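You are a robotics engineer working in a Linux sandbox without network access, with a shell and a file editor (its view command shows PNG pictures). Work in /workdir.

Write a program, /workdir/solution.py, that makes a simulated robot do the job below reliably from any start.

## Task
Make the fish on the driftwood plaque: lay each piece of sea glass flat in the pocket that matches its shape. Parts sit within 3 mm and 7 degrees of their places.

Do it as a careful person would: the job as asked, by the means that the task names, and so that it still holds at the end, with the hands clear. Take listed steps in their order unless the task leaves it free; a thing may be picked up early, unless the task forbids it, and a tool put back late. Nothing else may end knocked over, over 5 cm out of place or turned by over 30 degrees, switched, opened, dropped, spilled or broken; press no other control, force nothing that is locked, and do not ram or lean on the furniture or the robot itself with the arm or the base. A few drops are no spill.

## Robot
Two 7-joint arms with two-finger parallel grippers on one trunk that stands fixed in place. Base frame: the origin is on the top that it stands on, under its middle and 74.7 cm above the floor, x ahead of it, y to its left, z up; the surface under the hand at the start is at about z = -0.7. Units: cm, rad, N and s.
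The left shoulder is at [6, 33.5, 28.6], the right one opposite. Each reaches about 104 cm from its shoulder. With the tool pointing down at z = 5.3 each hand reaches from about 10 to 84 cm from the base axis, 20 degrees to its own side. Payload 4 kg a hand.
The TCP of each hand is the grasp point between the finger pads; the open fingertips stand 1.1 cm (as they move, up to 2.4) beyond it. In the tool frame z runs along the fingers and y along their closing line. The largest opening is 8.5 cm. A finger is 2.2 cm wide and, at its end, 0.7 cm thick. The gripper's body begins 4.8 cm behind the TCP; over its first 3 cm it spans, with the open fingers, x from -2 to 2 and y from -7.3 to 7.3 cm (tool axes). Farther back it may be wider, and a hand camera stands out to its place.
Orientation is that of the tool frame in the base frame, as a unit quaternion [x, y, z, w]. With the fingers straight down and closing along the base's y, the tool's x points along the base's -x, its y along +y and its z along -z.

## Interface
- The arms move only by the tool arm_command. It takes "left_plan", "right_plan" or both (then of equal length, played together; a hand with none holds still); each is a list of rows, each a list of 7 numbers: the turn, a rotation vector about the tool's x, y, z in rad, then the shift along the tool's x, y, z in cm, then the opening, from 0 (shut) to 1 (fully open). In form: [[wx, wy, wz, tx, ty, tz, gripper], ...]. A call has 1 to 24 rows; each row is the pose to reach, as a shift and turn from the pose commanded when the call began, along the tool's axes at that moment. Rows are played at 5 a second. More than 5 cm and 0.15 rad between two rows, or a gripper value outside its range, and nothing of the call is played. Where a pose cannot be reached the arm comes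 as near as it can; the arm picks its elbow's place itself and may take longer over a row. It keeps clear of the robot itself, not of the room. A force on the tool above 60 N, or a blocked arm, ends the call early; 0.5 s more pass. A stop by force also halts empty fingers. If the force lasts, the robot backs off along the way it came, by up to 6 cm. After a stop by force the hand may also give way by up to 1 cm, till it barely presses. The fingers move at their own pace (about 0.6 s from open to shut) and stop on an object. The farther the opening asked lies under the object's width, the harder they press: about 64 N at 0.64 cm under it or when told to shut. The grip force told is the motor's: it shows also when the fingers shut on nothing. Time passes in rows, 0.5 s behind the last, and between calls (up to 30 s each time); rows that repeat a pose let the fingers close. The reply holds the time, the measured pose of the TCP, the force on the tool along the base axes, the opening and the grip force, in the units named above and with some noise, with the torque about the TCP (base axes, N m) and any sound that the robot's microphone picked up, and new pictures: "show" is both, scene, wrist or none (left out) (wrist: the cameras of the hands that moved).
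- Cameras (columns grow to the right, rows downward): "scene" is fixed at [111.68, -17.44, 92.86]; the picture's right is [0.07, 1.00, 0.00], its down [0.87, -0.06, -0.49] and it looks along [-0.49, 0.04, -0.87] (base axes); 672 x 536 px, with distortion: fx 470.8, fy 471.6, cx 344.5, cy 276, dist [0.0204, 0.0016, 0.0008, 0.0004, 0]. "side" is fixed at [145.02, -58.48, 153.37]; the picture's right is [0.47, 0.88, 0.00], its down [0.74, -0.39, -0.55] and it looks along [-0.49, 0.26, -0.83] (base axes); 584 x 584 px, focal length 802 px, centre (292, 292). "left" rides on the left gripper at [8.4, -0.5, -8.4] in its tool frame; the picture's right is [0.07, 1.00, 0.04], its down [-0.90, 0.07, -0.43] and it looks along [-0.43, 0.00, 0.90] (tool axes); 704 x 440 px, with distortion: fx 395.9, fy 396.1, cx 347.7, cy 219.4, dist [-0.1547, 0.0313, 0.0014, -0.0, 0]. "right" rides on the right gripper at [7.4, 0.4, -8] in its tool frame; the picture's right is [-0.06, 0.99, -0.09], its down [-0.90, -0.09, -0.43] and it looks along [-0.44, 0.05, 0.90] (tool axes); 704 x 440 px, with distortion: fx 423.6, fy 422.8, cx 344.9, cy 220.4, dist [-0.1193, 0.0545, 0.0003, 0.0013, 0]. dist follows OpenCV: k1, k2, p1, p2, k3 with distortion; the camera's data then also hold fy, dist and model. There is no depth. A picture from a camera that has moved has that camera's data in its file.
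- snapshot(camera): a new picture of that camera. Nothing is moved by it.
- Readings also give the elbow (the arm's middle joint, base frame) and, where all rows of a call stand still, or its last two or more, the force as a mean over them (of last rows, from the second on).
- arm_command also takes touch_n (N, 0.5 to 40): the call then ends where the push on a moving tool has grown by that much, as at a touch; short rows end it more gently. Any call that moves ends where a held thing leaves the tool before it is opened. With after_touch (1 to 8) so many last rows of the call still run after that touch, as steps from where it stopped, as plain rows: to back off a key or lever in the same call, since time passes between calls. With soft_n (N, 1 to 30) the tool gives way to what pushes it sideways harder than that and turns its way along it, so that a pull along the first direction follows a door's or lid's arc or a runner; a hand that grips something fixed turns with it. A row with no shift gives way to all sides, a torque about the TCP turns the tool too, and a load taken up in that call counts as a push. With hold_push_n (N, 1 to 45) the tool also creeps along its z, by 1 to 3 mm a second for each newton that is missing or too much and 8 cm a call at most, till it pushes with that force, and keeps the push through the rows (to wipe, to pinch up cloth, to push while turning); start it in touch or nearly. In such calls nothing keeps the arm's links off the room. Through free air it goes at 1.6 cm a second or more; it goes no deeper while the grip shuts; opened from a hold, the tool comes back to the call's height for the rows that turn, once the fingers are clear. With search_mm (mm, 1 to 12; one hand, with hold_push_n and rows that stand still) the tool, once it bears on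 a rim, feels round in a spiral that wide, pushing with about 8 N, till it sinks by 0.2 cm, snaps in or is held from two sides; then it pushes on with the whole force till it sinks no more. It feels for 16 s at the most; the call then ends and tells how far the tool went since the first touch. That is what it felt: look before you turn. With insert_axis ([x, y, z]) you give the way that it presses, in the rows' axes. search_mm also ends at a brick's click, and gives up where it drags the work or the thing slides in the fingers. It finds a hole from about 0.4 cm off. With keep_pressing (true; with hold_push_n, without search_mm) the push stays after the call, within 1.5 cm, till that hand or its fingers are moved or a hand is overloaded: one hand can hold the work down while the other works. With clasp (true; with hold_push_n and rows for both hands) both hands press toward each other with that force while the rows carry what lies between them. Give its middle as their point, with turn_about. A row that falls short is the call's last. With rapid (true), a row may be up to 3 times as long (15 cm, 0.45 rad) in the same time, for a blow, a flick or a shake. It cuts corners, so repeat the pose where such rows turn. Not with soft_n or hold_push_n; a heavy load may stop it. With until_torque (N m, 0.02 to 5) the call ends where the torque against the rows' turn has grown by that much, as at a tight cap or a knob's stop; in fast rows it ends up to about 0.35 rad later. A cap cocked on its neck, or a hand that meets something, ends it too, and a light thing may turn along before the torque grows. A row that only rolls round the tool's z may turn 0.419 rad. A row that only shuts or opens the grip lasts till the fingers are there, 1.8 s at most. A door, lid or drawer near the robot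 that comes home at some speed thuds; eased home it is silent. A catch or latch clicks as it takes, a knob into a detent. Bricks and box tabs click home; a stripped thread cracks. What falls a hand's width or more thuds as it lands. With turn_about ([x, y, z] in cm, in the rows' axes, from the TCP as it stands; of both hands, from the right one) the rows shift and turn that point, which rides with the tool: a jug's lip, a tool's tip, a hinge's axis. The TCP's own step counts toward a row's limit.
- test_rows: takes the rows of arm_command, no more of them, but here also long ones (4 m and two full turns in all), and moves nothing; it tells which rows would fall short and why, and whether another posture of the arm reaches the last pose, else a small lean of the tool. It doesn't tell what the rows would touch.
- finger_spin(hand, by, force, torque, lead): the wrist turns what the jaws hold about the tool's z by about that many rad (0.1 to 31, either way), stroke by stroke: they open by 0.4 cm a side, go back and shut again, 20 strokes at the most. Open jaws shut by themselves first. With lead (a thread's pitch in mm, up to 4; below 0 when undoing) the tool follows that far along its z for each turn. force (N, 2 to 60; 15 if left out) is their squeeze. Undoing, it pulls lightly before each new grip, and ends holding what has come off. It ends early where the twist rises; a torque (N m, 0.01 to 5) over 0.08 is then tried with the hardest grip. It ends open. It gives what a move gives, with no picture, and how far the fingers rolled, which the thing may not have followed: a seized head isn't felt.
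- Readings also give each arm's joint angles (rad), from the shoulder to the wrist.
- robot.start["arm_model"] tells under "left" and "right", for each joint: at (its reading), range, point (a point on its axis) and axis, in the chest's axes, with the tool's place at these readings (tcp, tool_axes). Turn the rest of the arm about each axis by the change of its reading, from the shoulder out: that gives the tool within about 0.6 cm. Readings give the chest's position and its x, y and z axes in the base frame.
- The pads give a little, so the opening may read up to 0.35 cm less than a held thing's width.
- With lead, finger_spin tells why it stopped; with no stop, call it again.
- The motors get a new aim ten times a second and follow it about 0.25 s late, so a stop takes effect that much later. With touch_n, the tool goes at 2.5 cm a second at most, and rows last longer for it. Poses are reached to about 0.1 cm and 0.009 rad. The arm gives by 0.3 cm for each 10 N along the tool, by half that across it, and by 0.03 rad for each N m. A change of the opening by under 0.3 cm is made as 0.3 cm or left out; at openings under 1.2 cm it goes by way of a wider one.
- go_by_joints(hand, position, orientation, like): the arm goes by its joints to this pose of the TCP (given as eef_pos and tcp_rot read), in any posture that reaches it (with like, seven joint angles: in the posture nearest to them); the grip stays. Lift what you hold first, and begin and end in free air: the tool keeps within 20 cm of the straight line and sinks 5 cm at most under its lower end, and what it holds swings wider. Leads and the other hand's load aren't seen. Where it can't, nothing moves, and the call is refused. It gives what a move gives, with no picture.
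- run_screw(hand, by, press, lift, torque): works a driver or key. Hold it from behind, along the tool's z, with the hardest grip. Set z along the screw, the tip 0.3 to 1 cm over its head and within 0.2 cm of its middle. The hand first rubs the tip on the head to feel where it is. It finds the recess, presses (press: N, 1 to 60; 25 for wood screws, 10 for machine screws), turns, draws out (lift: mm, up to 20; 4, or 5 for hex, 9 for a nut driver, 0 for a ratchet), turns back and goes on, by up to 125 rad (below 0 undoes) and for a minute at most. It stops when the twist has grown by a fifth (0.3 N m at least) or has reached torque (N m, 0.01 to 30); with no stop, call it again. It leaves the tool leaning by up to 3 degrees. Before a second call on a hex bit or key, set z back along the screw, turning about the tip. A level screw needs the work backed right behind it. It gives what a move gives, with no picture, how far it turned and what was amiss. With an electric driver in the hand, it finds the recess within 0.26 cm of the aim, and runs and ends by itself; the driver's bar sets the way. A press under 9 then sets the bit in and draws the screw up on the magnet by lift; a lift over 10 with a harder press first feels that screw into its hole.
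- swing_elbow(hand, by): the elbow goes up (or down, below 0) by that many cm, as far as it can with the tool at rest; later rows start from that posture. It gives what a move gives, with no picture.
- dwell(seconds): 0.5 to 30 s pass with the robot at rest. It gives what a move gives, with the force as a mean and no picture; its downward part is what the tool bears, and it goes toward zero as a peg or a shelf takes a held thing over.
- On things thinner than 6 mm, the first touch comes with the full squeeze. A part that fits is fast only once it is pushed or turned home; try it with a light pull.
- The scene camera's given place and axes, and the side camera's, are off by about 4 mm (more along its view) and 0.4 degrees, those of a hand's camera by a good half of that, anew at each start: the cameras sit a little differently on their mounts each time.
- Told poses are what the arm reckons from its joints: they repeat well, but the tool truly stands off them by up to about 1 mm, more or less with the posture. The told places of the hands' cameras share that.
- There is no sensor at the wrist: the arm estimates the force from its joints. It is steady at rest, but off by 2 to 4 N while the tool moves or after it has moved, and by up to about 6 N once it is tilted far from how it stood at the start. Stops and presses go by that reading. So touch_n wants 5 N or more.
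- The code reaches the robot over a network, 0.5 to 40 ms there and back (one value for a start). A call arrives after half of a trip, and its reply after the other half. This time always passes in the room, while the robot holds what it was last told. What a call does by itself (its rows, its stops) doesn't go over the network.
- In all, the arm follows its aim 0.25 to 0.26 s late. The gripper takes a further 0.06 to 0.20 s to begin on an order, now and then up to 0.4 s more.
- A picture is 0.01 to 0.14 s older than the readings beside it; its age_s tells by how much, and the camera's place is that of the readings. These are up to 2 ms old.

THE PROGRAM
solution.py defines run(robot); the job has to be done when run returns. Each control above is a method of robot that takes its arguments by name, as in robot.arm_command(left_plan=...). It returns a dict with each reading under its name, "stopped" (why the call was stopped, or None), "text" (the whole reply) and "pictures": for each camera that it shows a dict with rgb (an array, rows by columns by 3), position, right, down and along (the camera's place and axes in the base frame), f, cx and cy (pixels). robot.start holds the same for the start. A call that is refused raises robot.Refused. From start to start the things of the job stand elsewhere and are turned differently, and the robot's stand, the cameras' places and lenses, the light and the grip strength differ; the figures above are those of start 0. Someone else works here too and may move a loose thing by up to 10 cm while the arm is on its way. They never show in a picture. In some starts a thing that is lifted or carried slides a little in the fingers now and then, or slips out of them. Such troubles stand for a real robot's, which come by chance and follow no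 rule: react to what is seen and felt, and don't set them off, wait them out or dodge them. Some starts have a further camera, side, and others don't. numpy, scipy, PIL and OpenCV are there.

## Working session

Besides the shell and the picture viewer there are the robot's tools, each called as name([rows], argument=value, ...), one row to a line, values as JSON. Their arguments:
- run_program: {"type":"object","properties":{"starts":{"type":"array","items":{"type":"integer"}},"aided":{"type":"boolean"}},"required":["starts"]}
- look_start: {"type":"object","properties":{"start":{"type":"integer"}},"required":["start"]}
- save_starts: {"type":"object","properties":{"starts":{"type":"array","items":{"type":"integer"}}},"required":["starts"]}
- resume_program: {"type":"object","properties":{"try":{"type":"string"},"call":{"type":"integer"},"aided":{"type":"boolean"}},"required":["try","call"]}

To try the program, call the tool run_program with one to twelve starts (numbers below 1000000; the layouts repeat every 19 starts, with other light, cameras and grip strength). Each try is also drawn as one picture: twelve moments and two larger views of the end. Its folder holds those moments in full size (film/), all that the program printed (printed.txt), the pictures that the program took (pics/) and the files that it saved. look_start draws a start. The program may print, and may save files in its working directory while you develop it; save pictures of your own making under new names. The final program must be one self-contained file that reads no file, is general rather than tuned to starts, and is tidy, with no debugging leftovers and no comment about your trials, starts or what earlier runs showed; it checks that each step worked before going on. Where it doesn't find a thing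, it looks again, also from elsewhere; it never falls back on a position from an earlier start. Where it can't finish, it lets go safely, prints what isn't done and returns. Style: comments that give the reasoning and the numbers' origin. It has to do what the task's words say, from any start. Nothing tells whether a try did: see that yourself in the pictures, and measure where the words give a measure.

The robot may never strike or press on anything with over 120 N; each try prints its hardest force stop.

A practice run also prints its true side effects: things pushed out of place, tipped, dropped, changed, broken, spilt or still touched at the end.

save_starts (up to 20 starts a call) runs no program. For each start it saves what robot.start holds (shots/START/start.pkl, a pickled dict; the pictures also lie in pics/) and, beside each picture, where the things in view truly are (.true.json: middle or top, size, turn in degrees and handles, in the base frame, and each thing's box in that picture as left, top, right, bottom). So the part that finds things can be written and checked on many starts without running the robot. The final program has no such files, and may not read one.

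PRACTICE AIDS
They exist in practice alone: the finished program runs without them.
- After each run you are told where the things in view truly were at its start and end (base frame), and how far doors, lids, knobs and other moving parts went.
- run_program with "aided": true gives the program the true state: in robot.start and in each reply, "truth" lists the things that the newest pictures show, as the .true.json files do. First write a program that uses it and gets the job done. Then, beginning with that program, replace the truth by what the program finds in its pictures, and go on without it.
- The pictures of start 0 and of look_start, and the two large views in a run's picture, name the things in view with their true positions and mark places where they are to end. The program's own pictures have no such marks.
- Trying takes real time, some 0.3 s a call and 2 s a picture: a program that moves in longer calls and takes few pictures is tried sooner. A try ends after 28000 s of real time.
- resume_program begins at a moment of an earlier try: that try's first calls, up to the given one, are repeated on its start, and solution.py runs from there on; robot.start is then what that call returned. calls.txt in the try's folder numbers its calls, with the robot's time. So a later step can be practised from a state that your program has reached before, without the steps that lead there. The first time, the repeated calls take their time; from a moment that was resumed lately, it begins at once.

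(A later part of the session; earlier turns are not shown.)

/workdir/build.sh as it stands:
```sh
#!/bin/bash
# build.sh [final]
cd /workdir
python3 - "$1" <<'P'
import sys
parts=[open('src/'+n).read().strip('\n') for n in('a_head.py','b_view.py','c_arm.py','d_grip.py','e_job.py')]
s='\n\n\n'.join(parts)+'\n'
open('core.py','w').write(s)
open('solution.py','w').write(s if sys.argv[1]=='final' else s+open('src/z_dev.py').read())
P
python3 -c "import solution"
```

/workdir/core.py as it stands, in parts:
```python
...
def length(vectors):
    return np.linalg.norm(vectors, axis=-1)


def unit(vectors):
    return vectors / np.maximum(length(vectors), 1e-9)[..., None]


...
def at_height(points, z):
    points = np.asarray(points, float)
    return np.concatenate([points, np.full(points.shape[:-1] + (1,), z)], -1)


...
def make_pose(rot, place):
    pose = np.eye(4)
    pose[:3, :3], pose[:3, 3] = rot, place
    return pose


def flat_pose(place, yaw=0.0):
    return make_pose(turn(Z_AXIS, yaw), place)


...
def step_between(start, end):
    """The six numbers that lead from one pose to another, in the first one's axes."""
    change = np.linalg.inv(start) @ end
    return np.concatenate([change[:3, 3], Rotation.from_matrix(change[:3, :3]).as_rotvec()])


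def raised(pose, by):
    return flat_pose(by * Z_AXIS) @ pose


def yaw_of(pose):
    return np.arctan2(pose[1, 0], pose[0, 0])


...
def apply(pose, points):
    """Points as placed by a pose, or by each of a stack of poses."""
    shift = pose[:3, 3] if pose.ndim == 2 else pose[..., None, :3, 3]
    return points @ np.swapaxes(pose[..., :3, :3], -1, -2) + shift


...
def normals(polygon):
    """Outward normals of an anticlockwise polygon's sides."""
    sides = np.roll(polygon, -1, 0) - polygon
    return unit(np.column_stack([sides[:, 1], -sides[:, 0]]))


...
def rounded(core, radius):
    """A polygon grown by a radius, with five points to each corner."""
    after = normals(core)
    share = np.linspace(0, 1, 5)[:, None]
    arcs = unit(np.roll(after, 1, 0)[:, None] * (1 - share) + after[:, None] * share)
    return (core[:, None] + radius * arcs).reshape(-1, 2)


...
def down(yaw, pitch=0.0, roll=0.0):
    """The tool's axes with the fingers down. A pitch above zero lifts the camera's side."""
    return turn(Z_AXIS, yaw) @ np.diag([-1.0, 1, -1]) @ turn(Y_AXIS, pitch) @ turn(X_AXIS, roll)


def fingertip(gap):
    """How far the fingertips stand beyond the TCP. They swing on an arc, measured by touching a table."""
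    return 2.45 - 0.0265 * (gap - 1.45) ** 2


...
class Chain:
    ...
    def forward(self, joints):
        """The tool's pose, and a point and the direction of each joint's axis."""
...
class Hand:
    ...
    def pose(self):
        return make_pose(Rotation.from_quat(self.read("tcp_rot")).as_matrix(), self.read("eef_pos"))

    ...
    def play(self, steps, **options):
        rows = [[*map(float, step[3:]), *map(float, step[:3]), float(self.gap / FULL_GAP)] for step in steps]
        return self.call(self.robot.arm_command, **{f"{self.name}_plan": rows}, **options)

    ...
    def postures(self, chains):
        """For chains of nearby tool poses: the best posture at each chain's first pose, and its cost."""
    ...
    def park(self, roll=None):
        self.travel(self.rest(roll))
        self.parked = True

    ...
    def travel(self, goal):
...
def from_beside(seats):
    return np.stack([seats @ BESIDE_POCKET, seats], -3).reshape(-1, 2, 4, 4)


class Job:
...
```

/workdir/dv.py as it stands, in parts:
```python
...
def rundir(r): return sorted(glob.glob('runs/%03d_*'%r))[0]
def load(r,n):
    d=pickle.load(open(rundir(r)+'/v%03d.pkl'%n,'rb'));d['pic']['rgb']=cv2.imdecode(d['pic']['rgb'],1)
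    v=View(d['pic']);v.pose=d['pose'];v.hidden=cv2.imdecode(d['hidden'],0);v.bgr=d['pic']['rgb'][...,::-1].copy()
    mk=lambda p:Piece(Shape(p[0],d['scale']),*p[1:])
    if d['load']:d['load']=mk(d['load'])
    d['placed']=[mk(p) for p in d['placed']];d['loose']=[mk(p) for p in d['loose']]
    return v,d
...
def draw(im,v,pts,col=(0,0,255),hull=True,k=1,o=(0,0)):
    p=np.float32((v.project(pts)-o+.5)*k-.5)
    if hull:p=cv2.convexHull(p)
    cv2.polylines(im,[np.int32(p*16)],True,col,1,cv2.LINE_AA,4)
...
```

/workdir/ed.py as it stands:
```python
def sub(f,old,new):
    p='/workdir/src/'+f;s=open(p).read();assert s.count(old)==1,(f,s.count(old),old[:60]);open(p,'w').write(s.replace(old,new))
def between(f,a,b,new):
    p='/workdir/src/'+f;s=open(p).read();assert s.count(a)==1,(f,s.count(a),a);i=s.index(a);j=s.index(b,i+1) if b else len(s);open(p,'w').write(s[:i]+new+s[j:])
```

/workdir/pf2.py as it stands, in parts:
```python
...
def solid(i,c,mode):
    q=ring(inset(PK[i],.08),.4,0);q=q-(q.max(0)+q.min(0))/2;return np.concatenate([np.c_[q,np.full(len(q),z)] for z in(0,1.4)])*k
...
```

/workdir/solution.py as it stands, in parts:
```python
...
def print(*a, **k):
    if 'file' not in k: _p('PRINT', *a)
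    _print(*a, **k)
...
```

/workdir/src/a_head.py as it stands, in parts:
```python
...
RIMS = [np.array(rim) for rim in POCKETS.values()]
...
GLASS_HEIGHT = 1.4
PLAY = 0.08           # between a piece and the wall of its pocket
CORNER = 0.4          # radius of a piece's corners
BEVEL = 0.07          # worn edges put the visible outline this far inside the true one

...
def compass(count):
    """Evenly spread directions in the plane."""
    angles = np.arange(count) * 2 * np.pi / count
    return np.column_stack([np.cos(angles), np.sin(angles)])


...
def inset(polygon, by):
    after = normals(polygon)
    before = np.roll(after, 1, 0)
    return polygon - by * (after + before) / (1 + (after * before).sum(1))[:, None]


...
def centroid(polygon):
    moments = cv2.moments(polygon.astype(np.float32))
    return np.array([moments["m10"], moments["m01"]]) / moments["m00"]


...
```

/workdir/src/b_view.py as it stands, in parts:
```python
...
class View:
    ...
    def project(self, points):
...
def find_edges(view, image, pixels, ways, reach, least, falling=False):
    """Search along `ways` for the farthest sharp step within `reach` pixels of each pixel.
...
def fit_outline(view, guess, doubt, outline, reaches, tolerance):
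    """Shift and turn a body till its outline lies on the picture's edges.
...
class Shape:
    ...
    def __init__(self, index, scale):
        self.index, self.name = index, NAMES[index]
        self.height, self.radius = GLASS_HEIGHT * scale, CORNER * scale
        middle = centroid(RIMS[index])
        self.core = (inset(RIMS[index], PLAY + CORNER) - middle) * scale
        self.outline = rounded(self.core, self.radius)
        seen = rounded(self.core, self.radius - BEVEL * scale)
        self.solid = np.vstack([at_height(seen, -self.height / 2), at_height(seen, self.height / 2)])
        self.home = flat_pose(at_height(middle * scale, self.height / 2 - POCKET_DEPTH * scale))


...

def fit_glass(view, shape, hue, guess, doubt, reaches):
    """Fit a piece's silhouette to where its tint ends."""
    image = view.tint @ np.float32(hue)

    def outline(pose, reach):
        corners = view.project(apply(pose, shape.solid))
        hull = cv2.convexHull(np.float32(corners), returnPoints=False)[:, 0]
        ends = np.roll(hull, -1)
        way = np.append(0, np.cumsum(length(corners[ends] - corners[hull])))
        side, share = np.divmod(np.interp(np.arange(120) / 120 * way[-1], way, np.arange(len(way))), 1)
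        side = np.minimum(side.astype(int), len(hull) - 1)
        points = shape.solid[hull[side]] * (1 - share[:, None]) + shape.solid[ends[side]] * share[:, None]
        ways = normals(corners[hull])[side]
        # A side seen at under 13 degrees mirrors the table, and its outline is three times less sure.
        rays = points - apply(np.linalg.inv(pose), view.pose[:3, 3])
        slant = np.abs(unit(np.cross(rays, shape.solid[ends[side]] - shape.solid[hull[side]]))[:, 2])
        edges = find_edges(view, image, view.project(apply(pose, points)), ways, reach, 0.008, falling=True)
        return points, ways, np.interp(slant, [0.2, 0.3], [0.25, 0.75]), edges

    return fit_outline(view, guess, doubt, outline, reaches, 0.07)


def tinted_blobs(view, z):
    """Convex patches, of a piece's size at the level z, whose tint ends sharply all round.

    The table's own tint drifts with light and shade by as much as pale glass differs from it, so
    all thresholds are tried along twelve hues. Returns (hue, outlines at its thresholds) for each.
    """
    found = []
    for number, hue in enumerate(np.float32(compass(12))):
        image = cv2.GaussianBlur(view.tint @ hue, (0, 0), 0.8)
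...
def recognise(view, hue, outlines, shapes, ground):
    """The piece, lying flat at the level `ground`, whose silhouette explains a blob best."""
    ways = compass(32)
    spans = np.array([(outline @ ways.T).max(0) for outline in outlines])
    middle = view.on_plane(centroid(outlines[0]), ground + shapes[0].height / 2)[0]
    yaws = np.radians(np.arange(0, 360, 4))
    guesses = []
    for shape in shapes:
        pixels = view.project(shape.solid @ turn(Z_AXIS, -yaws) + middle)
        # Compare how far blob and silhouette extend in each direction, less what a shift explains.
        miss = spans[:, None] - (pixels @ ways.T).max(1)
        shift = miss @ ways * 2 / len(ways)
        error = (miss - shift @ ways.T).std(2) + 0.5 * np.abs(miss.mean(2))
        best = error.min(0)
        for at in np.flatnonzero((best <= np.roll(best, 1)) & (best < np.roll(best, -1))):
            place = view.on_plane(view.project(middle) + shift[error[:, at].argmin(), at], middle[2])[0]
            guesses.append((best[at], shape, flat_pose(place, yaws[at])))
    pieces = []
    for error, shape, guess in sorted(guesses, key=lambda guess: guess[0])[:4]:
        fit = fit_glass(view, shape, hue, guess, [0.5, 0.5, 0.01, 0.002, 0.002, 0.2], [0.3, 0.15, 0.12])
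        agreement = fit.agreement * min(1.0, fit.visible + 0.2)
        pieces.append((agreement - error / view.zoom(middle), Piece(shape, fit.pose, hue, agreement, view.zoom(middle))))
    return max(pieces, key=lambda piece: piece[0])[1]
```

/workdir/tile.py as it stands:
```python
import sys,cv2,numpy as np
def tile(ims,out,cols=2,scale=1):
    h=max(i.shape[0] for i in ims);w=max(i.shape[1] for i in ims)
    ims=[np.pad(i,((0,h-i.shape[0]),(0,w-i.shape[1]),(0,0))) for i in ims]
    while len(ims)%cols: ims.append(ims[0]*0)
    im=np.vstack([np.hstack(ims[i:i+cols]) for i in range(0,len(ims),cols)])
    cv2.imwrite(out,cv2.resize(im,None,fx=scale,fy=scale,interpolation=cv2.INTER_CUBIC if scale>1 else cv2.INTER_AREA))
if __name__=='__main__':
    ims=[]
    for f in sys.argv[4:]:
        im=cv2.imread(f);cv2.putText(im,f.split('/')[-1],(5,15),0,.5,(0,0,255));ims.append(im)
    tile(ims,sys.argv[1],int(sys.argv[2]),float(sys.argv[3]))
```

View /workdir/v/a.png

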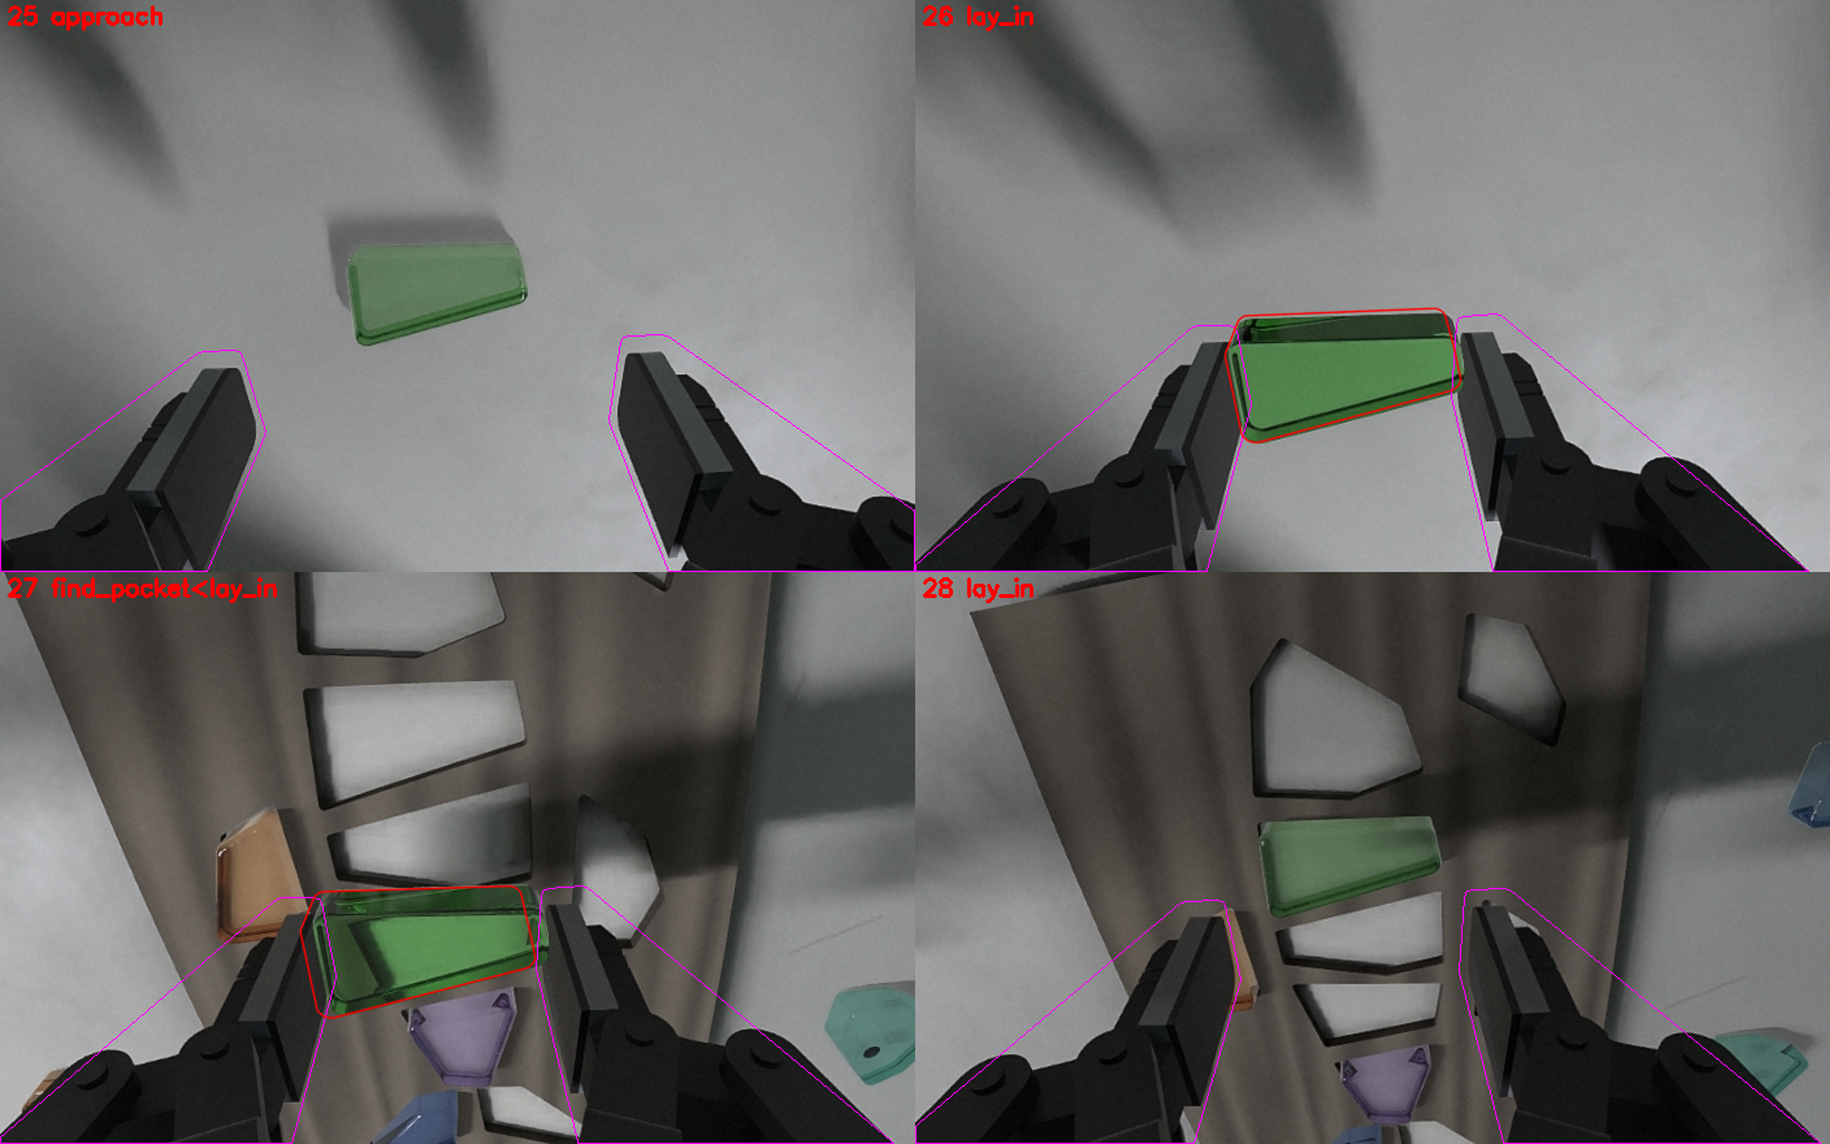

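```bash
cd /workdir && cp core.py solution.py && cat >> solution.py <<'E'

def run(robot):
    np.set_printoptions(precision=2,suppress=True,linewidth=200)
    j=Job(robot);h=j.hands[0];h.other.park();f=open('exp.txt','w')
    rng=np.random.default_rng(1)
    cmd=[None]
    def mv(goal,pace,extra=0,**kw):
        st=step_between(cmd[0],goal);n=int(length(st[:3])/pace-1e-6)+1
        h.play(list(np.linspace(0*st,st,n+1)[1:])+[st]*extra,**kw);cmd[0]=goal
    def e(goal): return '%3.0f %3.0f %3.0f|'%tuple(100*(h.pose[:3,3]-goal[:3,3]))
    for p,yaw in(([36,-2,10],.5),([33,10,10],1.5),([35,-20,10],0.),([50,-10,10],.3)):
      for mode in 'ABCD':
        seat=make_pose(down(yaw),np.array(p)+rng.normal(0,1,3))
        q,c=h.postures(from_beside(seat));h.travel(q[0]);cmd[0]=h.chain.forward(q)[0][0]
        out=[e(cmd[0])];mv(cmd[0],1,2);out.append(e(cmd[0]));out.append('>')
        if mode=='A':
            mv(raised(seat,2.4),1.2);out.append(e(cmd[0]));mv(raised(seat,.7),.4);out.append(e(cmd[0]))
            for _ in range(3): mv(cmd[0],1,2);out.append(e(cmd[0]))
            mv(raised(seat,.4),.1,touch_n=6);out.append(e(cmd[0]))
        if mode=='B':
            mv(raised(seat,2.4),1.2)
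            for z in(1.5,1.,.8,.6,.4,.2): mv(raised(seat,z),.1,touch_n=6);out.append(e(cmd[0]))
        if mode=='C':
            mv(raised(seat,2.4),1.2);bias=np.zeros(3)
            for z in(1.5,1.,.8,.6,.4,.2):
                g=raised(seat,z);mv(flat_pose(bias)@g,.1,touch_n=6);out.append(e(g));bias+=.6*(g[:3,3]-h.pose[:3,3])*[1,1,0]
        if mode=='D':
            mv(raised(seat,2.4),1.2)
            for z in(1.5,1.,.8,.6,.4,.2): mv(raised(seat,z),.3);out.append(e(cmd[0]))
        print(mode,*out,file=f,flush=True)
E
```

```text
(no output)
```

run_program(starts=[16], aided=true)

```text
start 16: the program ran to its end; ended at 174 s after 142 calls; force stops 0; side effects: none; picture: runs/007_start16/film.png
truly, at the start (base frame, cm): sea glass piece middle [50.9, -18.8, 0.2], turned 66.0 degrees; sea glass piece middle [35.3, 23.5, 0.2], turned 161.0 degrees; sea glass piece middle [54.5, -4.6, 0.2], turned 74.0 degrees; sea glass piece middle [37.5, -28.0, 0.2], turned 56.0 degrees; sea glass piece middle [28.1, 18.6, 0.2], turned -151.0 degrees; sea glass piece middle [60.3, -27.1, 0.2], turned -93.0 degrees; sea glass piece middle [63.5, 2.4, 0.2], turned -109.0 degrees; sea glass piece middle [16.8, -13.7, 0.2], turned -17.0 degrees; sea glass piece middle [50.9, 1.5, 0.2], turned -65.0 degrees; sea glass piece middle [30.8, -48.4, 0.2], turned 132.0 degrees; pottery shard middle [45.3, -42.2, -0.1], turned 14.0 degrees; driftwood plaque middle [35.0, -8.3, 0.5], turned -97.0 degrees; pottery shard middle [52.0, 27.7, -0.1], turned -112.0 degrees; mug middle [57.7, -59.4, 4.3], turned -166.0 degrees
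truly, at the end (base frame, cm): sea glass piece middle [50.9, -18.8, 0.2], turned 66.0 degrees; sea glass piece middle [35.3, 23.5, 0.2], turned 161.0 degrees; sea glass piece middle [54.5, -4.6, 0.2], turned 74.0 degrees; sea glass piece middle [37.5, -28.0, 0.2], turned 56.0 degrees; sea glass piece middle [28.1, 18.6, 0.2], turned -151.0 degrees; sea glass piece middle [60.3, -27.1, 0.2], turned -93.0 degrees; sea glass piece middle [63.5, 2.4, 0.2], turned -109.0 degrees; sea glass piece middle [16.8, -13.7, 0.2], turned -17.0 degrees; sea glass piece middle [50.9, 1.5, 0.2], turned -65.0 degrees; sea glass piece middle [30.8, -48.4, 0.2], turned 132.0 degrees; driftwood plaque middle [35.0, -8.3, 0.5], turned -97.0 degrees; pottery shard middle [45.3, -42.2, -0.1], turned 14.0 degrees; pottery shard middle [52.0, 27.7, -0.1], turned -112.0 degrees; plant saucer middle [74.0, 25.5, 0.9], turned -132.0 degrees
```

```bash
cd /workdir && sort -s -k1,1 runs/007*/exp.txt
```

```text
A   1   2  -5|   2   2  -0| >  -2   1   4|  -1   3  -7|   0   2  -2|   0   2  -2|   0   2  -2|   2   1   4|
A   3   1   5|   3  -1   3| >  -3   2  -4|   5  -5   2|   4  -4   1|   4  -4   1|   4  -4   1|   4  -3   4|
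A   1  -2  -6|   4   1  -4| >  -1  -1   5|   5  -3  -5|   6  -4  -1|   6  -4  -2|   6  -4  -2|   3  -3  -6|
A   6   9  -7|   2   2   1| >  -3   1   3|   0  -0  -4|   0  -1  -2|   0  -0  -2|   0  -0  -2|  -1   2  -6|
B   4   0   1|   3  -1  -1| >  -4  -1  -3|  -1  -1  -2|   0  -2  -3|  -1  -2  -6|  -1   0   2|  -3   1   0|
B  -3   2  -3|  -4   0   3| >   0  -1   2|   1  -4   3|  -1  -4  -4|  -1  -1  -4|  -3   0  -1|  -3  -1  -2|
B  -5   4  -5|  -4   3   0| >   1  -4  -2|   2   3  -5|   3   1  -5|   4  -1   4|   4  -0   3|  -8  -1  -3|
B   2  -1 -10|   0  -5  -3| >   0   3  -1|  -2   3  -1|  -2   5  -4|  -2   6  -7|   0   2   3|   2   4  -4|
C   1  -4   6|  -2  -3  -1| >   3  -3  -3|  -6   2   3|   2   3   1|   3   3  -2|   3   2  -1|   2  -9  -3|
C   4   4  -2|   4  -0  -5| >  -2  -0   2|   2  -1  -3|   2   1  -6|   2  -2   4|   0  -1   1|   1   1   0|
C   3  -6  -2|  -1  -5  -1| >   1  -1   1|   2  -6  -8|   0  -2   2|  -1  -1  -3|   2   1  -4|   0   1   4|
C   0   1   1|  -1   3  -0| >  -4  -5   2|   3   2  -2|   4   1  -4|  -6   0   2|   6  -1   1|  -4  -2  -2|
D   0   7  -1|  -2   4   0| >   1  -1  -4|  -2  -3   2|   2  -4  -4|   1  -4  -5|   1  -6   1|  -1  -3   1|
D   1  -1   2|   1  -1   2| >  -0  -0  -5|   5  -3  -4|   2  -1  -2|   1  -1  -5|   1  -0   3|  -0   1   3|
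D   7  -4  10|   4  -3   5| >  -5  -4  -3|  -1  -1  -5|  -0  -2   3|  -0  -3  -3|  -0  -3  -0|   1  -5   4|
D   5   1   2|   3   0   4| >  -5   6  -1|   3  -2  -0|   3  -3  -2|  -6  -4  -5|  -2   5   1|   1   5   1|
```

```bash
cd /workdir && python3 - <<'E'
from ed import *
between('b_view.py','def fit_glass(','def tinted_blobs(','''def fit_glass(view, solid, hue, guess, doubt, reaches):
    """Fit the silhouette of a convex solid to where its tint ends."""
    image = view.tint @ np.float32(hue)

    def outline(pose, reach):
        corners = view.project(apply(pose, solid))
        hull = cv2.convexHull(np.float32(corners), returnPoints=False)[:, 0]
        ends = np.roll(hull, -1)
        way = np.append(0, np.cumsum(length(corners[ends] - corners[hull])))
        side, share = np.divmod(np.interp(np.arange(120) / 120 * way[-1], way, np.arange(len(way))), 1)
        side = np.minimum(side.astype(int), len(hull) - 1)
        points = solid[hull[side]] * (1 - share[:, None]) + solid[ends[side]] * share[:, None]
        ways = normals(corners[hull])[side]
        # A side seen at under 13 degrees mirrors the table, and its outline is three times less sure.
        rays = points - apply(np.linalg.inv(pose), view.pose[:3, 3])
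        slant = np.abs(unit(np.cross(rays, solid[ends[side]] - solid[hull[side]]))[:, 2])
        edges = find_edges(view, image, view.project(apply(pose, points)), ways, reach, 0.008, falling=True)
        return points, ways, np.interp(slant, [0.2, 0.3], [0.25, 0.75]), edges

    return fit_outline(view, guess, doubt, outline, reaches, 0.07)


''')
sub('b_view.py','fit_glass(view, shape, hue, guess, [0.5','fit_glass(view, shape.solid, hue, guess, [0.5')
E
./build.sh; cat > th.py <<'E'
from dv import *
def views(r,who):
    return [int(l.split()[2]) for l in open(rundir(r)+'/dev.log') if ' VIEW ' in l and len(l.split())>3 and l.split()[3].startswith(who)]
def crop(v,pts,fits,k=2,half=(130,80)):
    c=v.project(pts).mean(0).astype(int);o=c-half
    im=cv2.resize(cv2.getRectSubPix(v.bgr,(2*half[0]+1,2*half[1]+1),tuple(map(float,c))),None,fx=k,fy=k,interpolation=cv2.INTER_CUBIC)
    for p,col in zip(fits,[(0,0,255),(0,255,255),(255,255,0)]):draw(im,v,p,col,k=k,o=o)
    return im
if __name__=='__main__':
  r=int(sys.argv[1]);ims=[]
  for n in views(r,'find_pocket'):
    v,d=load(r,n-1);L=d['load'];v2,d2=load(r,n)
    piv=flat_pose([0,0,fingertip(d['gap'])-.4]);solid=apply(np.linalg.inv(piv)@L.pose,L.shape.solid)
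    yc=(solid[:,1].max()+solid[:,1].min())/2;solid[:,1]-=yc
    print('#',L.shape.index,d['hand'],'yc %.2f'%yc)
    for vv,dd in((v,d),(v2,d2)):
        vv.hidden[:]=0;g=dd['tool']@piv;out=[];P=[]
        for doubt in([.3,.1,.03,.004,.01,.03],[.5,.05,.4,.004,.3,.03]):
            f=fit_glass(vv,solid,L.hue,g,doubt,[.3,.15,.1]);out+=['%.2f'%f.agreement,step_between(g,f.pose)];P.append(apply(f.pose,solid))
        print('    ',*out);ims.append(crop(vv,P[0],P[:1],1.7))
  tile(ims,'v/a.png',4)
E
python3 th.py 6
```

```text
# 6 left yc 0.01
     0.82 [-0.075 -0.036  0.019  0.     0.006 -0.006] 0.93 [-0.146 -0.019  0.068 -0.     0.024  0.008]
     0.86 [-0.064 -0.048  0.015  0.     0.004 -0.002] 0.84 [-0.101 -0.046  0.066  0.    -0.001  0.002]
# 8 left yc -0.07
     0.97 [-0.065 -0.013  0.031 -0.     0.002 -0.011] 0.96 [-0.125 -0.005  0.02  -0.     0.159  0.018]
     0.95 [-0.058 -0.036  0.031  0.     0.002 -0.018] 0.95 [-0.132 -0.029  0.034 -0.     0.183  0.02 ]
# 4 left yc 0.10
     0.89 [-0.039 -0.002  0.03   0.001  0.007 -0.001] 0.85 [-0.011 -0.    -0.071  0.     0.091  0.004]
     0.87 [-0.017  0.021  0.018  0.001  0.005 -0.01 ] 0.86 [ 0.046  0.029 -0.165  0.     0.129 -0.001]
# 1 left yc -0.07
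     0.96 [-0.148 -0.065  0.068 -0.001  0.006  0.01 ] 0.97 [-0.244 -0.093  0.187  0.     0.032  0.007]
     0.95 [-0.125 -0.059  0.046 -0.001  0.005  0.007] 0.91 [-0.196 -0.066  0.104  0.001  0.064  0.001]
# 9 right yc -0.02
     0.93 [-0.047 -0.044  0.028 -0.001  0.005  0.009] 0.92 [-0.13  -0.046  0.135 -0.     0.024 -0.002]
     0.86 [-0.05   0.012  0.021 -0.001  0.005  0.014] 0.89 [-0.139 -0.011  0.085 -0.     0.059 -0.01 ]
# 2 right yc -0.01
     0.95 [-0.14  -0.073  0.061 -0.001  0.017 -0.001] 0.96 [-0.173 -0.063  0.026  0.001  0.07  -0.002]
     0.94 [-0.099 -0.09   0.041 -0.001  0.012  0.002] 0.97 [-0.114 -0.078 -0.028  0.001  0.068  0.001]
# 5 right yc -0.00
     0.78 [ 0.003  0.034  0.007 -0.     0.003 -0.005] 0.80 [-0.082  0.028  0.067 -0.     0.019 -0.003]
     0.86 [ 0.004  0.064  0.004 -0.     0.002 -0.006] 0.87 [-0.011  0.061  0.014 -0.     0.007 -0.006]
# 0 right yc 0.01
     0.86 [-0.09   0.031  0.025  0.     0.006  0.002] 0.96 [-0.135  0.071 -0.118  0.     0.134  0.038]
     0.75 [-0.052  0.047  0.011 -0.     0.001 -0.006] 0.91 [-0.154  0.099 -0.066 -0.001  0.119  0.017]
# 7 left yc 0.02
     0.97 [-0.06   0.014  0.047  0.     0.003  0.007] 0.97 [-0.156  0.007  0.163  0.     0.026 -0.001]
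     0.88 [-0.035  0.01   0.035 -0.     0.002  0.021] 0.86 [-0.184 -0.011  0.222  0.     0.045 -0.003]
# 3 left yc 0.01
     0.87 [-0.161  0.019  0.052  0.     0.008  0.008] 0.94 [-0.218 -0.025 -0.001 -0.001  0.157 -0.018]
     0.91 [-0.14   0.018  0.037  0.     0.007  0.015] 0.94 [-0.143  0.021 -0.068 -0.     0.144 -0.004]
```

View /workdir/v/a.png

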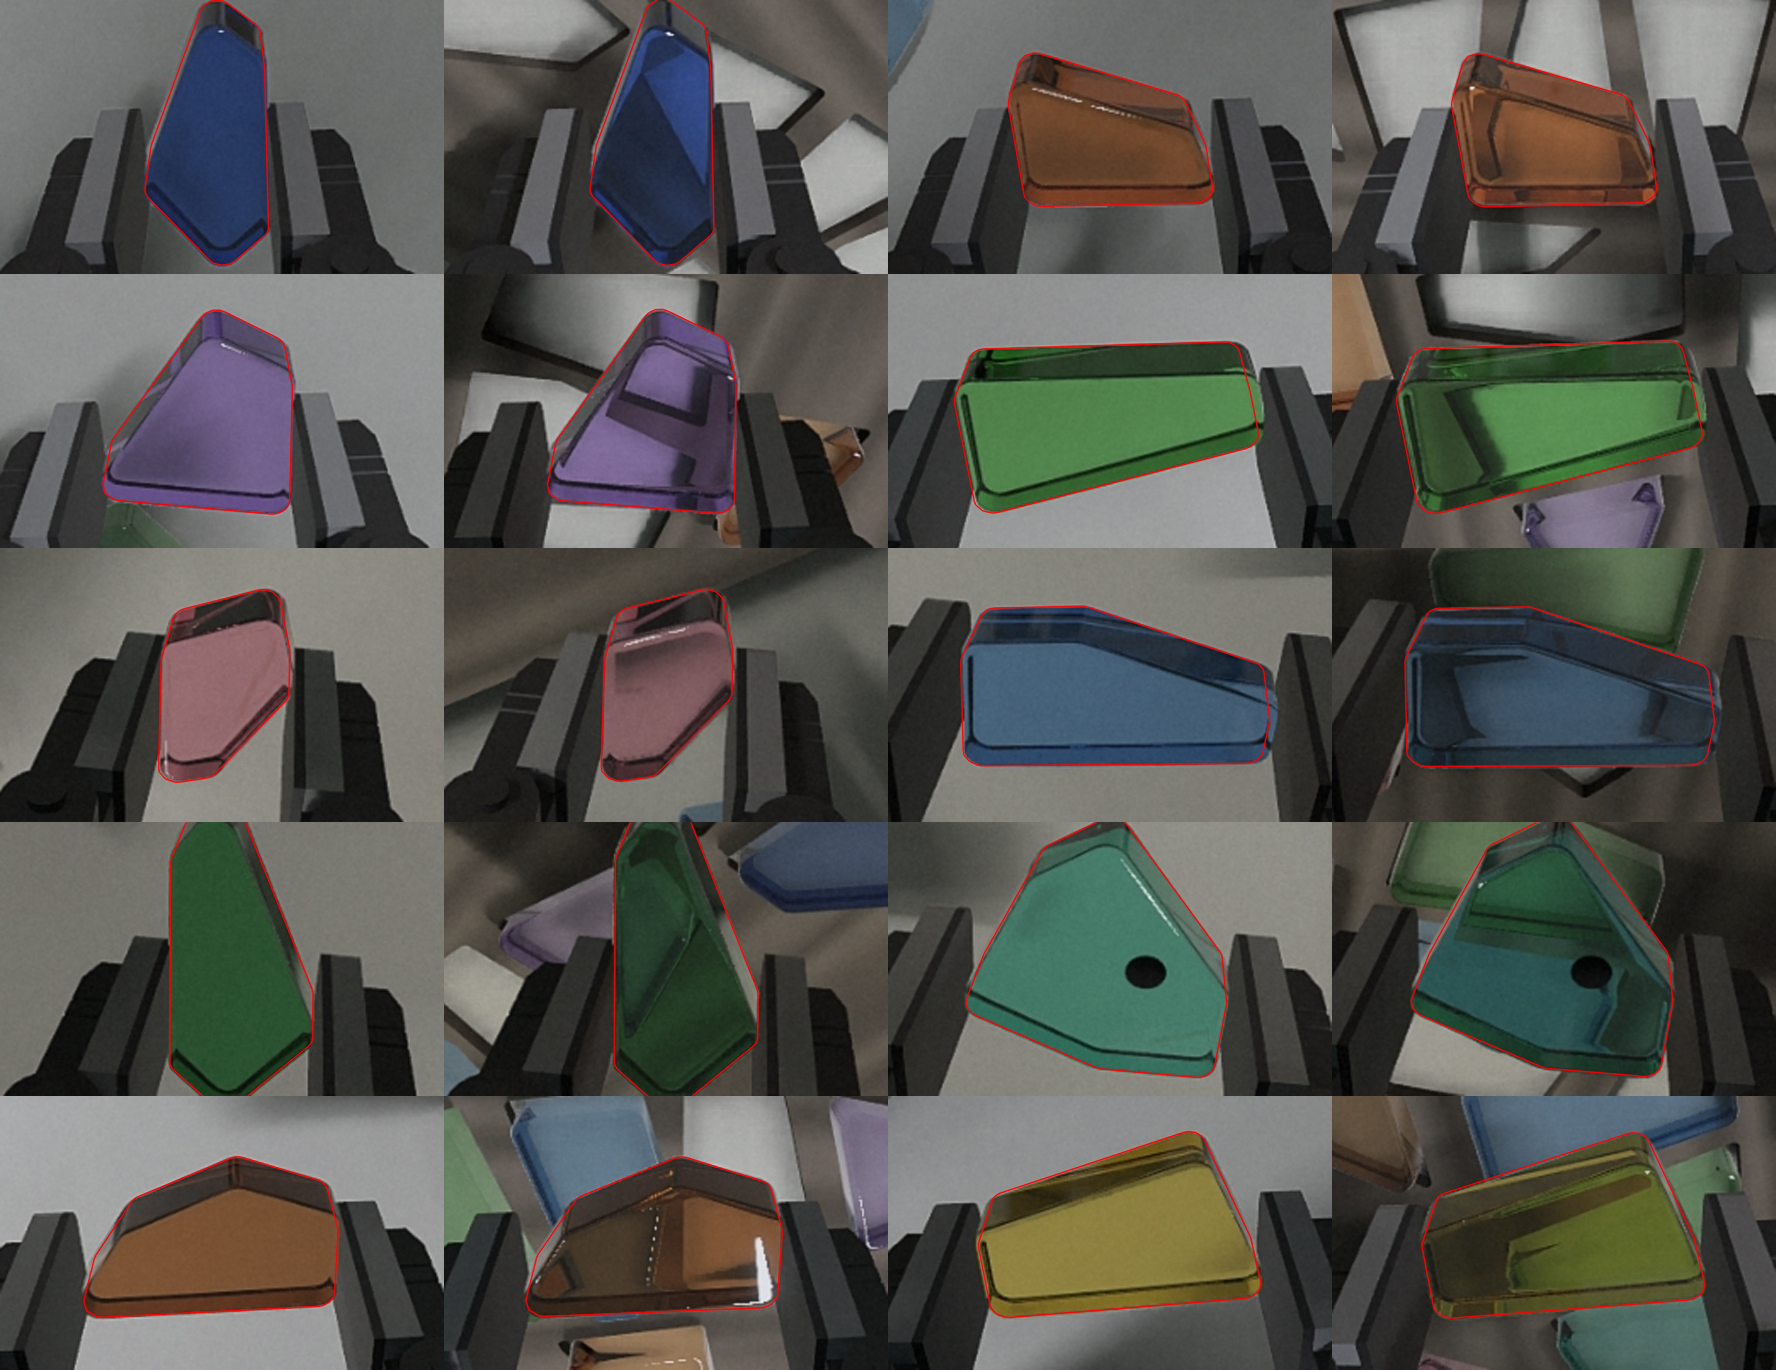

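```bash
cd /workdir && cat > tb.py <<'E'
from th import *
import core
r=6;data=[]
for n in views(r,'find_pocket'):
    v,d=load(r,n-1);L=d['load'];v.hidden[:]=0;p=d['tool']@L.pose
    t=min([t for t in d['truth'] if 'glass' in t['name']],key=lambda t:length(t['centre']-p[:3,3]));print(L.shape.index,t['tilt'],t['foot_top_z'],'%.2f'%(p[2,3]-L.shape.height/2),t['yaw'],'%.1f'%np.degrees(yaw_of(p)))
    v0,d0=load(r,n-2);p0=flat_pose([*p[:2,3],d['ground']+L.shape.height/2],yaw_of(p))
    data.append((L,v,p,v0,p0))
k=d['scale']
def solid(sh,c,grow):
    return np.vstack([at_height(rounded(sh.core,sh.radius+(grow-c*(1-np.cos(a)))*k),s*(sh.height/2-c*k*(1-np.sin(a)))) for s in(-1,1) for a in(0,np.pi/4,np.pi/2)])
R=[]
fo=core.fit_outline
def spy(view,guess,doubt,outline,reaches,tol):
    f=fo(view,guess,doubt,outline,reaches,tol);pts,ways,w,(e,found,vis)=outline(f.pose,4)
    m=((view.project(apply(f.pose,pts))-e)*ways).sum(1);R.append((m[found&(w>.5)],m[found&(w<.5)]));return f
core.fit_outline=spy
for c in(.1,.2,.3,.4):
  for grow in(-.04,0,.04):
    out=[]
    for which in(1,3):
        R.clear();A=[fit_glass(x[which],solid(x[0].shape,c,grow),x[0].hue,x[which+1],[.3,.3,.01,.002,.002,.1],[.3,.15,.1]).agreement for x in data]
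        for i in(0,1):
            m=np.concatenate([a[i] for a in R]);out.append('%5.2f %4.2f'%(np.median(m),np.mean(np.minimum(abs(m),2))))
        out.append('agree %.2f |'%np.mean(A))
    print(c,'%5.2f'%grow,*out)
E
python3 tb.py
```

```text
6 0 [3.8, 5.2] 3.82 -109.0 -109.8
8 0 [3.8, 5.1] 3.82 -65.0 -63.9
4 0 [3.8, 5.1] 3.81 -150.0 -150.4
1 0 [3.9, 5.2] 3.86 161.0 161.5
9 0 [3.9, 5.2] 3.91 132.0 132.0
2 0 [3.8, 5.1] 3.79 74.0 74.1
5 0 [3.8, 5.1] 3.79 -93.0 -92.7
0 0 [3.8, 5.1] 3.78 66.0 66.3
7 0 [3.8, 5.2] 3.80 -17.0 -17.0
3 0 [3.8, 5.1] 3.76 56.0 55.7
0.1 -0.04  0.33 0.48  0.25 1.02 agree 0.91 |  0.06 0.18  0.20 0.72 agree 0.98 |
0.1  0.00  0.61 0.94  0.89 1.28 agree 0.72 |  0.28 0.54  1.36 1.33 agree 0.84 |
0.1  0.04  0.15 0.75  2.35 1.65 agree 0.56 |  0.19 0.69  2.59 1.53 agree 0.64 |
0.2 -0.04 -0.41 0.65 -0.13 1.16 agree 0.90 | -0.38 0.56 -0.25 0.97 agree 0.89 |
0.2  0.00  0.20 0.38  0.89 1.12 agree 0.89 |  0.04 0.18  0.82 1.01 agree 0.95 |
0.2  0.04  0.59 0.91  1.75 1.49 agree 0.76 |  0.30 0.56  2.16 1.55 agree 0.79 |
0.3 -0.04 -0.82 1.05 -0.52 1.28 agree 0.69 | -0.21 0.74 -0.50 1.03 agree 0.76 |
0.3  0.00 -0.52 0.75  0.25 1.11 agree 0.89 | -0.43 0.61  0.32 1.07 agree 0.91 |
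0.3  0.04  0.04 0.34  1.55 1.39 agree 0.87 |  0.01 0.21  1.62 1.33 agree 0.89 |
0.4 -0.04 -0.05 1.12 -0.20 1.12 agree 0.68 | -0.17 0.88 -0.36 1.08 agree 0.79 |
0.4  0.00 -0.90 1.06 -0.37 1.25 agree 0.70 | -0.23 0.74  0.07 1.06 agree 0.76 |
0.4  0.04 -0.61 0.86  0.83 1.20 agree 0.84 | -0.44 0.64  0.86 1.29 agree 0.85 |
```

```bash
cd /workdir && python3 - <<'E'
from ed import *
sub('a_head.py','BEVEL = 0.07          # worn edges put the visible outline this far inside the true one','BEVEL = 0.22          # radius of its worn upper and lower edges')
between('b_view.py','        self.height, self.radius = ','        self.home = ','''        self.height = GLASS_HEIGHT * scale
        middle = centroid(RIMS[index])
        self.core = (inset(RIMS[index], PLAY + CORNER) - middle) * scale
        self.outline = rounded(self.core, CORNER * scale)
        self.solid = np.vstack([at_height(rounded(self.core, (CORNER - BEVEL * (1 - out)) * scale),
                                          side * (GLASS_HEIGHT / 2 - BEVEL * (1 - up)) * scale)
                                for side in (-1, 1) for out, up in compass(8)[:3]])
''')
sub('b_view.py','''        # A side seen at under 13 degrees mirrors the table, and its outline is three times less sure.
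''','''        # A side seen at under 15 degrees mirrors the table, so its lower edge is three times less sure.
''')
sub('b_view.py','np.interp(slant, [0.2, 0.3], [0.25, 0.75]), edges','np.interp(slant + (points[:, 2] > 0), [0.22, 0.34], [0.25, 0.75]), edges')
E
./build.sh; python3 th.py 6
```

```text
# 6 left yc 0.01
     0.75 [-0.173  0.03   0.019 -0.     0.009  0.021] 0.82 [-0.274  0.009  0.232 -0.001 -0.022  0.027]
     0.75 [-0.157  0.01   0.021 -0.     0.009  0.03 ] 0.79 [-0.185  0.007  0.047 -0.     0.024  0.035]
# 8 left yc -0.07
     0.87 [-0.058  0.024  0.    -0.     0.001  0.006] 0.87 [-0.051  0.028 -0.047  0.     0.057  0.011]
     0.88 [-0.052 -0.005  0.014 -0.     0.003  0.005] 0.89 [-0.065  0.003 -0.025  0.     0.086  0.017]
# 4 left yc 0.10
     0.83 [-0.034 -0.002 -0.006  0.001 -0.003 -0.008] 0.85 [-0.111  0.02   0.15   0.    -0.087 -0.016]
     0.84 [-0.029  0.032 -0.005  0.001 -0.002 -0.016] 0.83 [-0.046  0.025  0.043  0.001 -0.034 -0.02 ]
# 1 left yc -0.07
     0.96 [-0.105 -0.034  0.011 -0.     0.003  0.009] 0.96 [-0.11  -0.031  0.009  0.     0.018  0.008]
     0.90 [-0.098 -0.041 -0.006 -0.     0.002  0.011] 0.88 [-0.088 -0.032 -0.031  0.     0.024  0.008]
# 9 right yc -0.02
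     0.90 [-0.029 -0.03   0.007  0.     0.001 -0.004] 0.93 [-0.046 -0.03   0.029  0.     0.002 -0.005]
     0.82 [-0.047  0.022  0.008  0.     0.003 -0.001] 0.89 [-0.095  0.008  0.032  0.     0.029 -0.007]
# 2 right yc -0.01
     0.99 [-0.079 -0.015 -0.001 -0.     0.001  0.002] 0.98 [-0.078 -0.012 -0.013  0.     0.007  0.003]
     0.98 [-0.051 -0.054 -0.014 -0.    -0.002 -0.001] 0.98 [-0.016 -0.04  -0.091  0.     0.021 -0.001]
# 5 right yc -0.00
     0.71 [-0.095  0.034  0.034  0.     0.008  0.006] 0.82 [-0.587 -0.036  0.461  0.     0.049 -0.02 ]
     0.78 [-0.029  0.061 -0.003  0.    -0.001 -0.008] 0.78 [-0.168  0.067  0.127 -0.     0.003  0.004]
# 0 right yc 0.01
     0.87 [-0.169  0.087  0.033  0.001  0.007  0.001] 0.90 [-0.212  0.083  0.076  0.001  0.019  0.005]
     0.85 [-0.176  0.125  0.043  0.     0.009 -0.012] 0.88 [-0.259  0.119  0.111  0.     0.034 -0.002]
# 7 left yc 0.02
     0.92 [-0.039  0.007 -0.001 -0.    -0.001 -0.005] 0.90 [-0.031  0.008  0.049 -0.    -0.078 -0.003]
     0.85 [-0.03  -0.019  0.019 -0.     0.002 -0.003] 0.86 [-0.06  -0.024  0.074 -0.    -0.01  -0.006]
# 3 left yc 0.01
     0.93 [-0.198 -0.065  0.053 -0.     0.005  0.001] 0.97 [-0.27  -0.066  0.244  0.    -0.106  0.012]
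     0.85 [-0.143 -0.009  0.009  0.     0.001  0.011] 0.89 [-0.262 -0.069  0.278  0.    -0.169  0.02 ]
```

```bash
cd /workdir && cat > tc.py <<'E'
from th import *
r=int(sys.argv[1]);ims=[]
def err(d,sh,p,tool):
    c=apply(p,at_height((sh.outline.max(0)+sh.outline.min(0))/2,0))
    t=min([t for t in d['truth'] if 'glass' in t['name']],key=lambda t:length(t['centre']-c))
    return ((c-t['centre'])@tool[:3,:3])[:2]
E=[]
for n in views(r,'find_pocket'):
    v,d=load(r,n-1);L=d['load'];v.hidden[:]=0;p=d['tool']@L.pose;sh=L.shape
    v0,d0=load(r,n-2);p0=flat_pose([*p[:2,3],d['ground']+sh.height/2],yaw_of(p))
    f0=fit_glass(v0,sh.solid,L.hue,p0,[.3,.3,.01,.002,.002,.1],[.3,.15,.1])
    f1=fit_glass(v,sh.solid,L.hue,p,[.3,.3,.01,.002,.002,.1],[.3,.15,.1])
    v2,d2=load(r,n+1);p2=d2['plaque']@sh.home
    f2=fit_glass(v2,sh.solid,L.hue,p2,[.3,.3,.01,.002,.002,.1],[.3,.15,.1])
    E.append([err(d0,sh,f0.pose,d0['tool']),err(d,sh,p,d['tool']),err(d,sh,f1.pose,d['tool']),err(d2,sh,f2.pose,d2['tool']),err(d2,sh,p2,d2['tool'])])
    print(sh.index,d['hand'][0],*E[-1],'%.2f %.2f %.2f'%(f0.agreement,f1.agreement,f2.agreement))
    if sh.index in(6,0,3):
        for vv,f in((v0,f0),(v,f1),(v2,f2)):P=apply(f.pose,sh.solid);ims.append(crop(vv,P,[P],2.8,(100,90)))
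print(np.mean(E,0),np.std(E,0));tile(ims,'v/a.png',3)
E
python3 tc.py 6
```

```text
6 l [ 0.079 -0.01 ] [0.07  0.033] [ 0.006 -0.045] [ 0.025 -0.048] [0.03 0.04] 0.88 0.82 0.92
8 l [0.029 0.04 ] [ 0.108 -0.12 ] [ 0.055 -0.04 ] [0.034 0.078] [0.12  0.022] 0.92 0.94 0.91
4 l [-0.058  0.038] [-0.054  0.091] [-0.088 -0.017] [ 0.024 -0.029] [0.061 0.097] 0.98 0.90 0.96
1 l [-0.045  0.06 ] [ 0.081 -0.048] [-0.014 -0.013] [-0.124 -0.025] [-0.111 -0.176] 1.00 0.97 0.97
9 r [-0.009  0.054] [-0.105 -0.007] [-0.127 -0.02 ] [0.029 0.016] [ 0.104 -0.116] 1.00 0.93 0.66
2 r [-0.062  0.016] [0.02  0.006] [-0.058  0.003] [-0.084  0.044] [-0.072 -0.01 ] 1.00 0.99 0.92
5 r [-0.037  0.018] [-0.029  0.005] [-0.062  0.06 ] [-0.069  0.084] [-0.013 -0.059] 0.94 0.80 0.88
0 r [-0.049 -0.035] [-0.027  0.005] [-0.14   0.039] [-0.102  0.005] [-0.044 -0.048] 0.89 0.85 0.94
7 l [-0.043 -0.081] [-0.106 -0.044] [-0.144 -0.06 ] [-0.027 -0.01 ] [-0.088 -0.016] 0.97 0.95 0.81
3 l [-0.068 -0.074] [ 0.058 -0.031] [-0.089 -0.051] [-0.016  0.059] [-0.03   0.109] 0.99 0.93 0.95
[[-0.026  0.003]
 [ 0.001 -0.011]
 [-0.066 -0.014]
 [-0.031  0.017]
 [-0.004 -0.016]] [[0.044 0.048]
 [0.073 0.053]
 [0.062 0.037]
 [0.057 0.044]
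 [0.076 0.084]]
```

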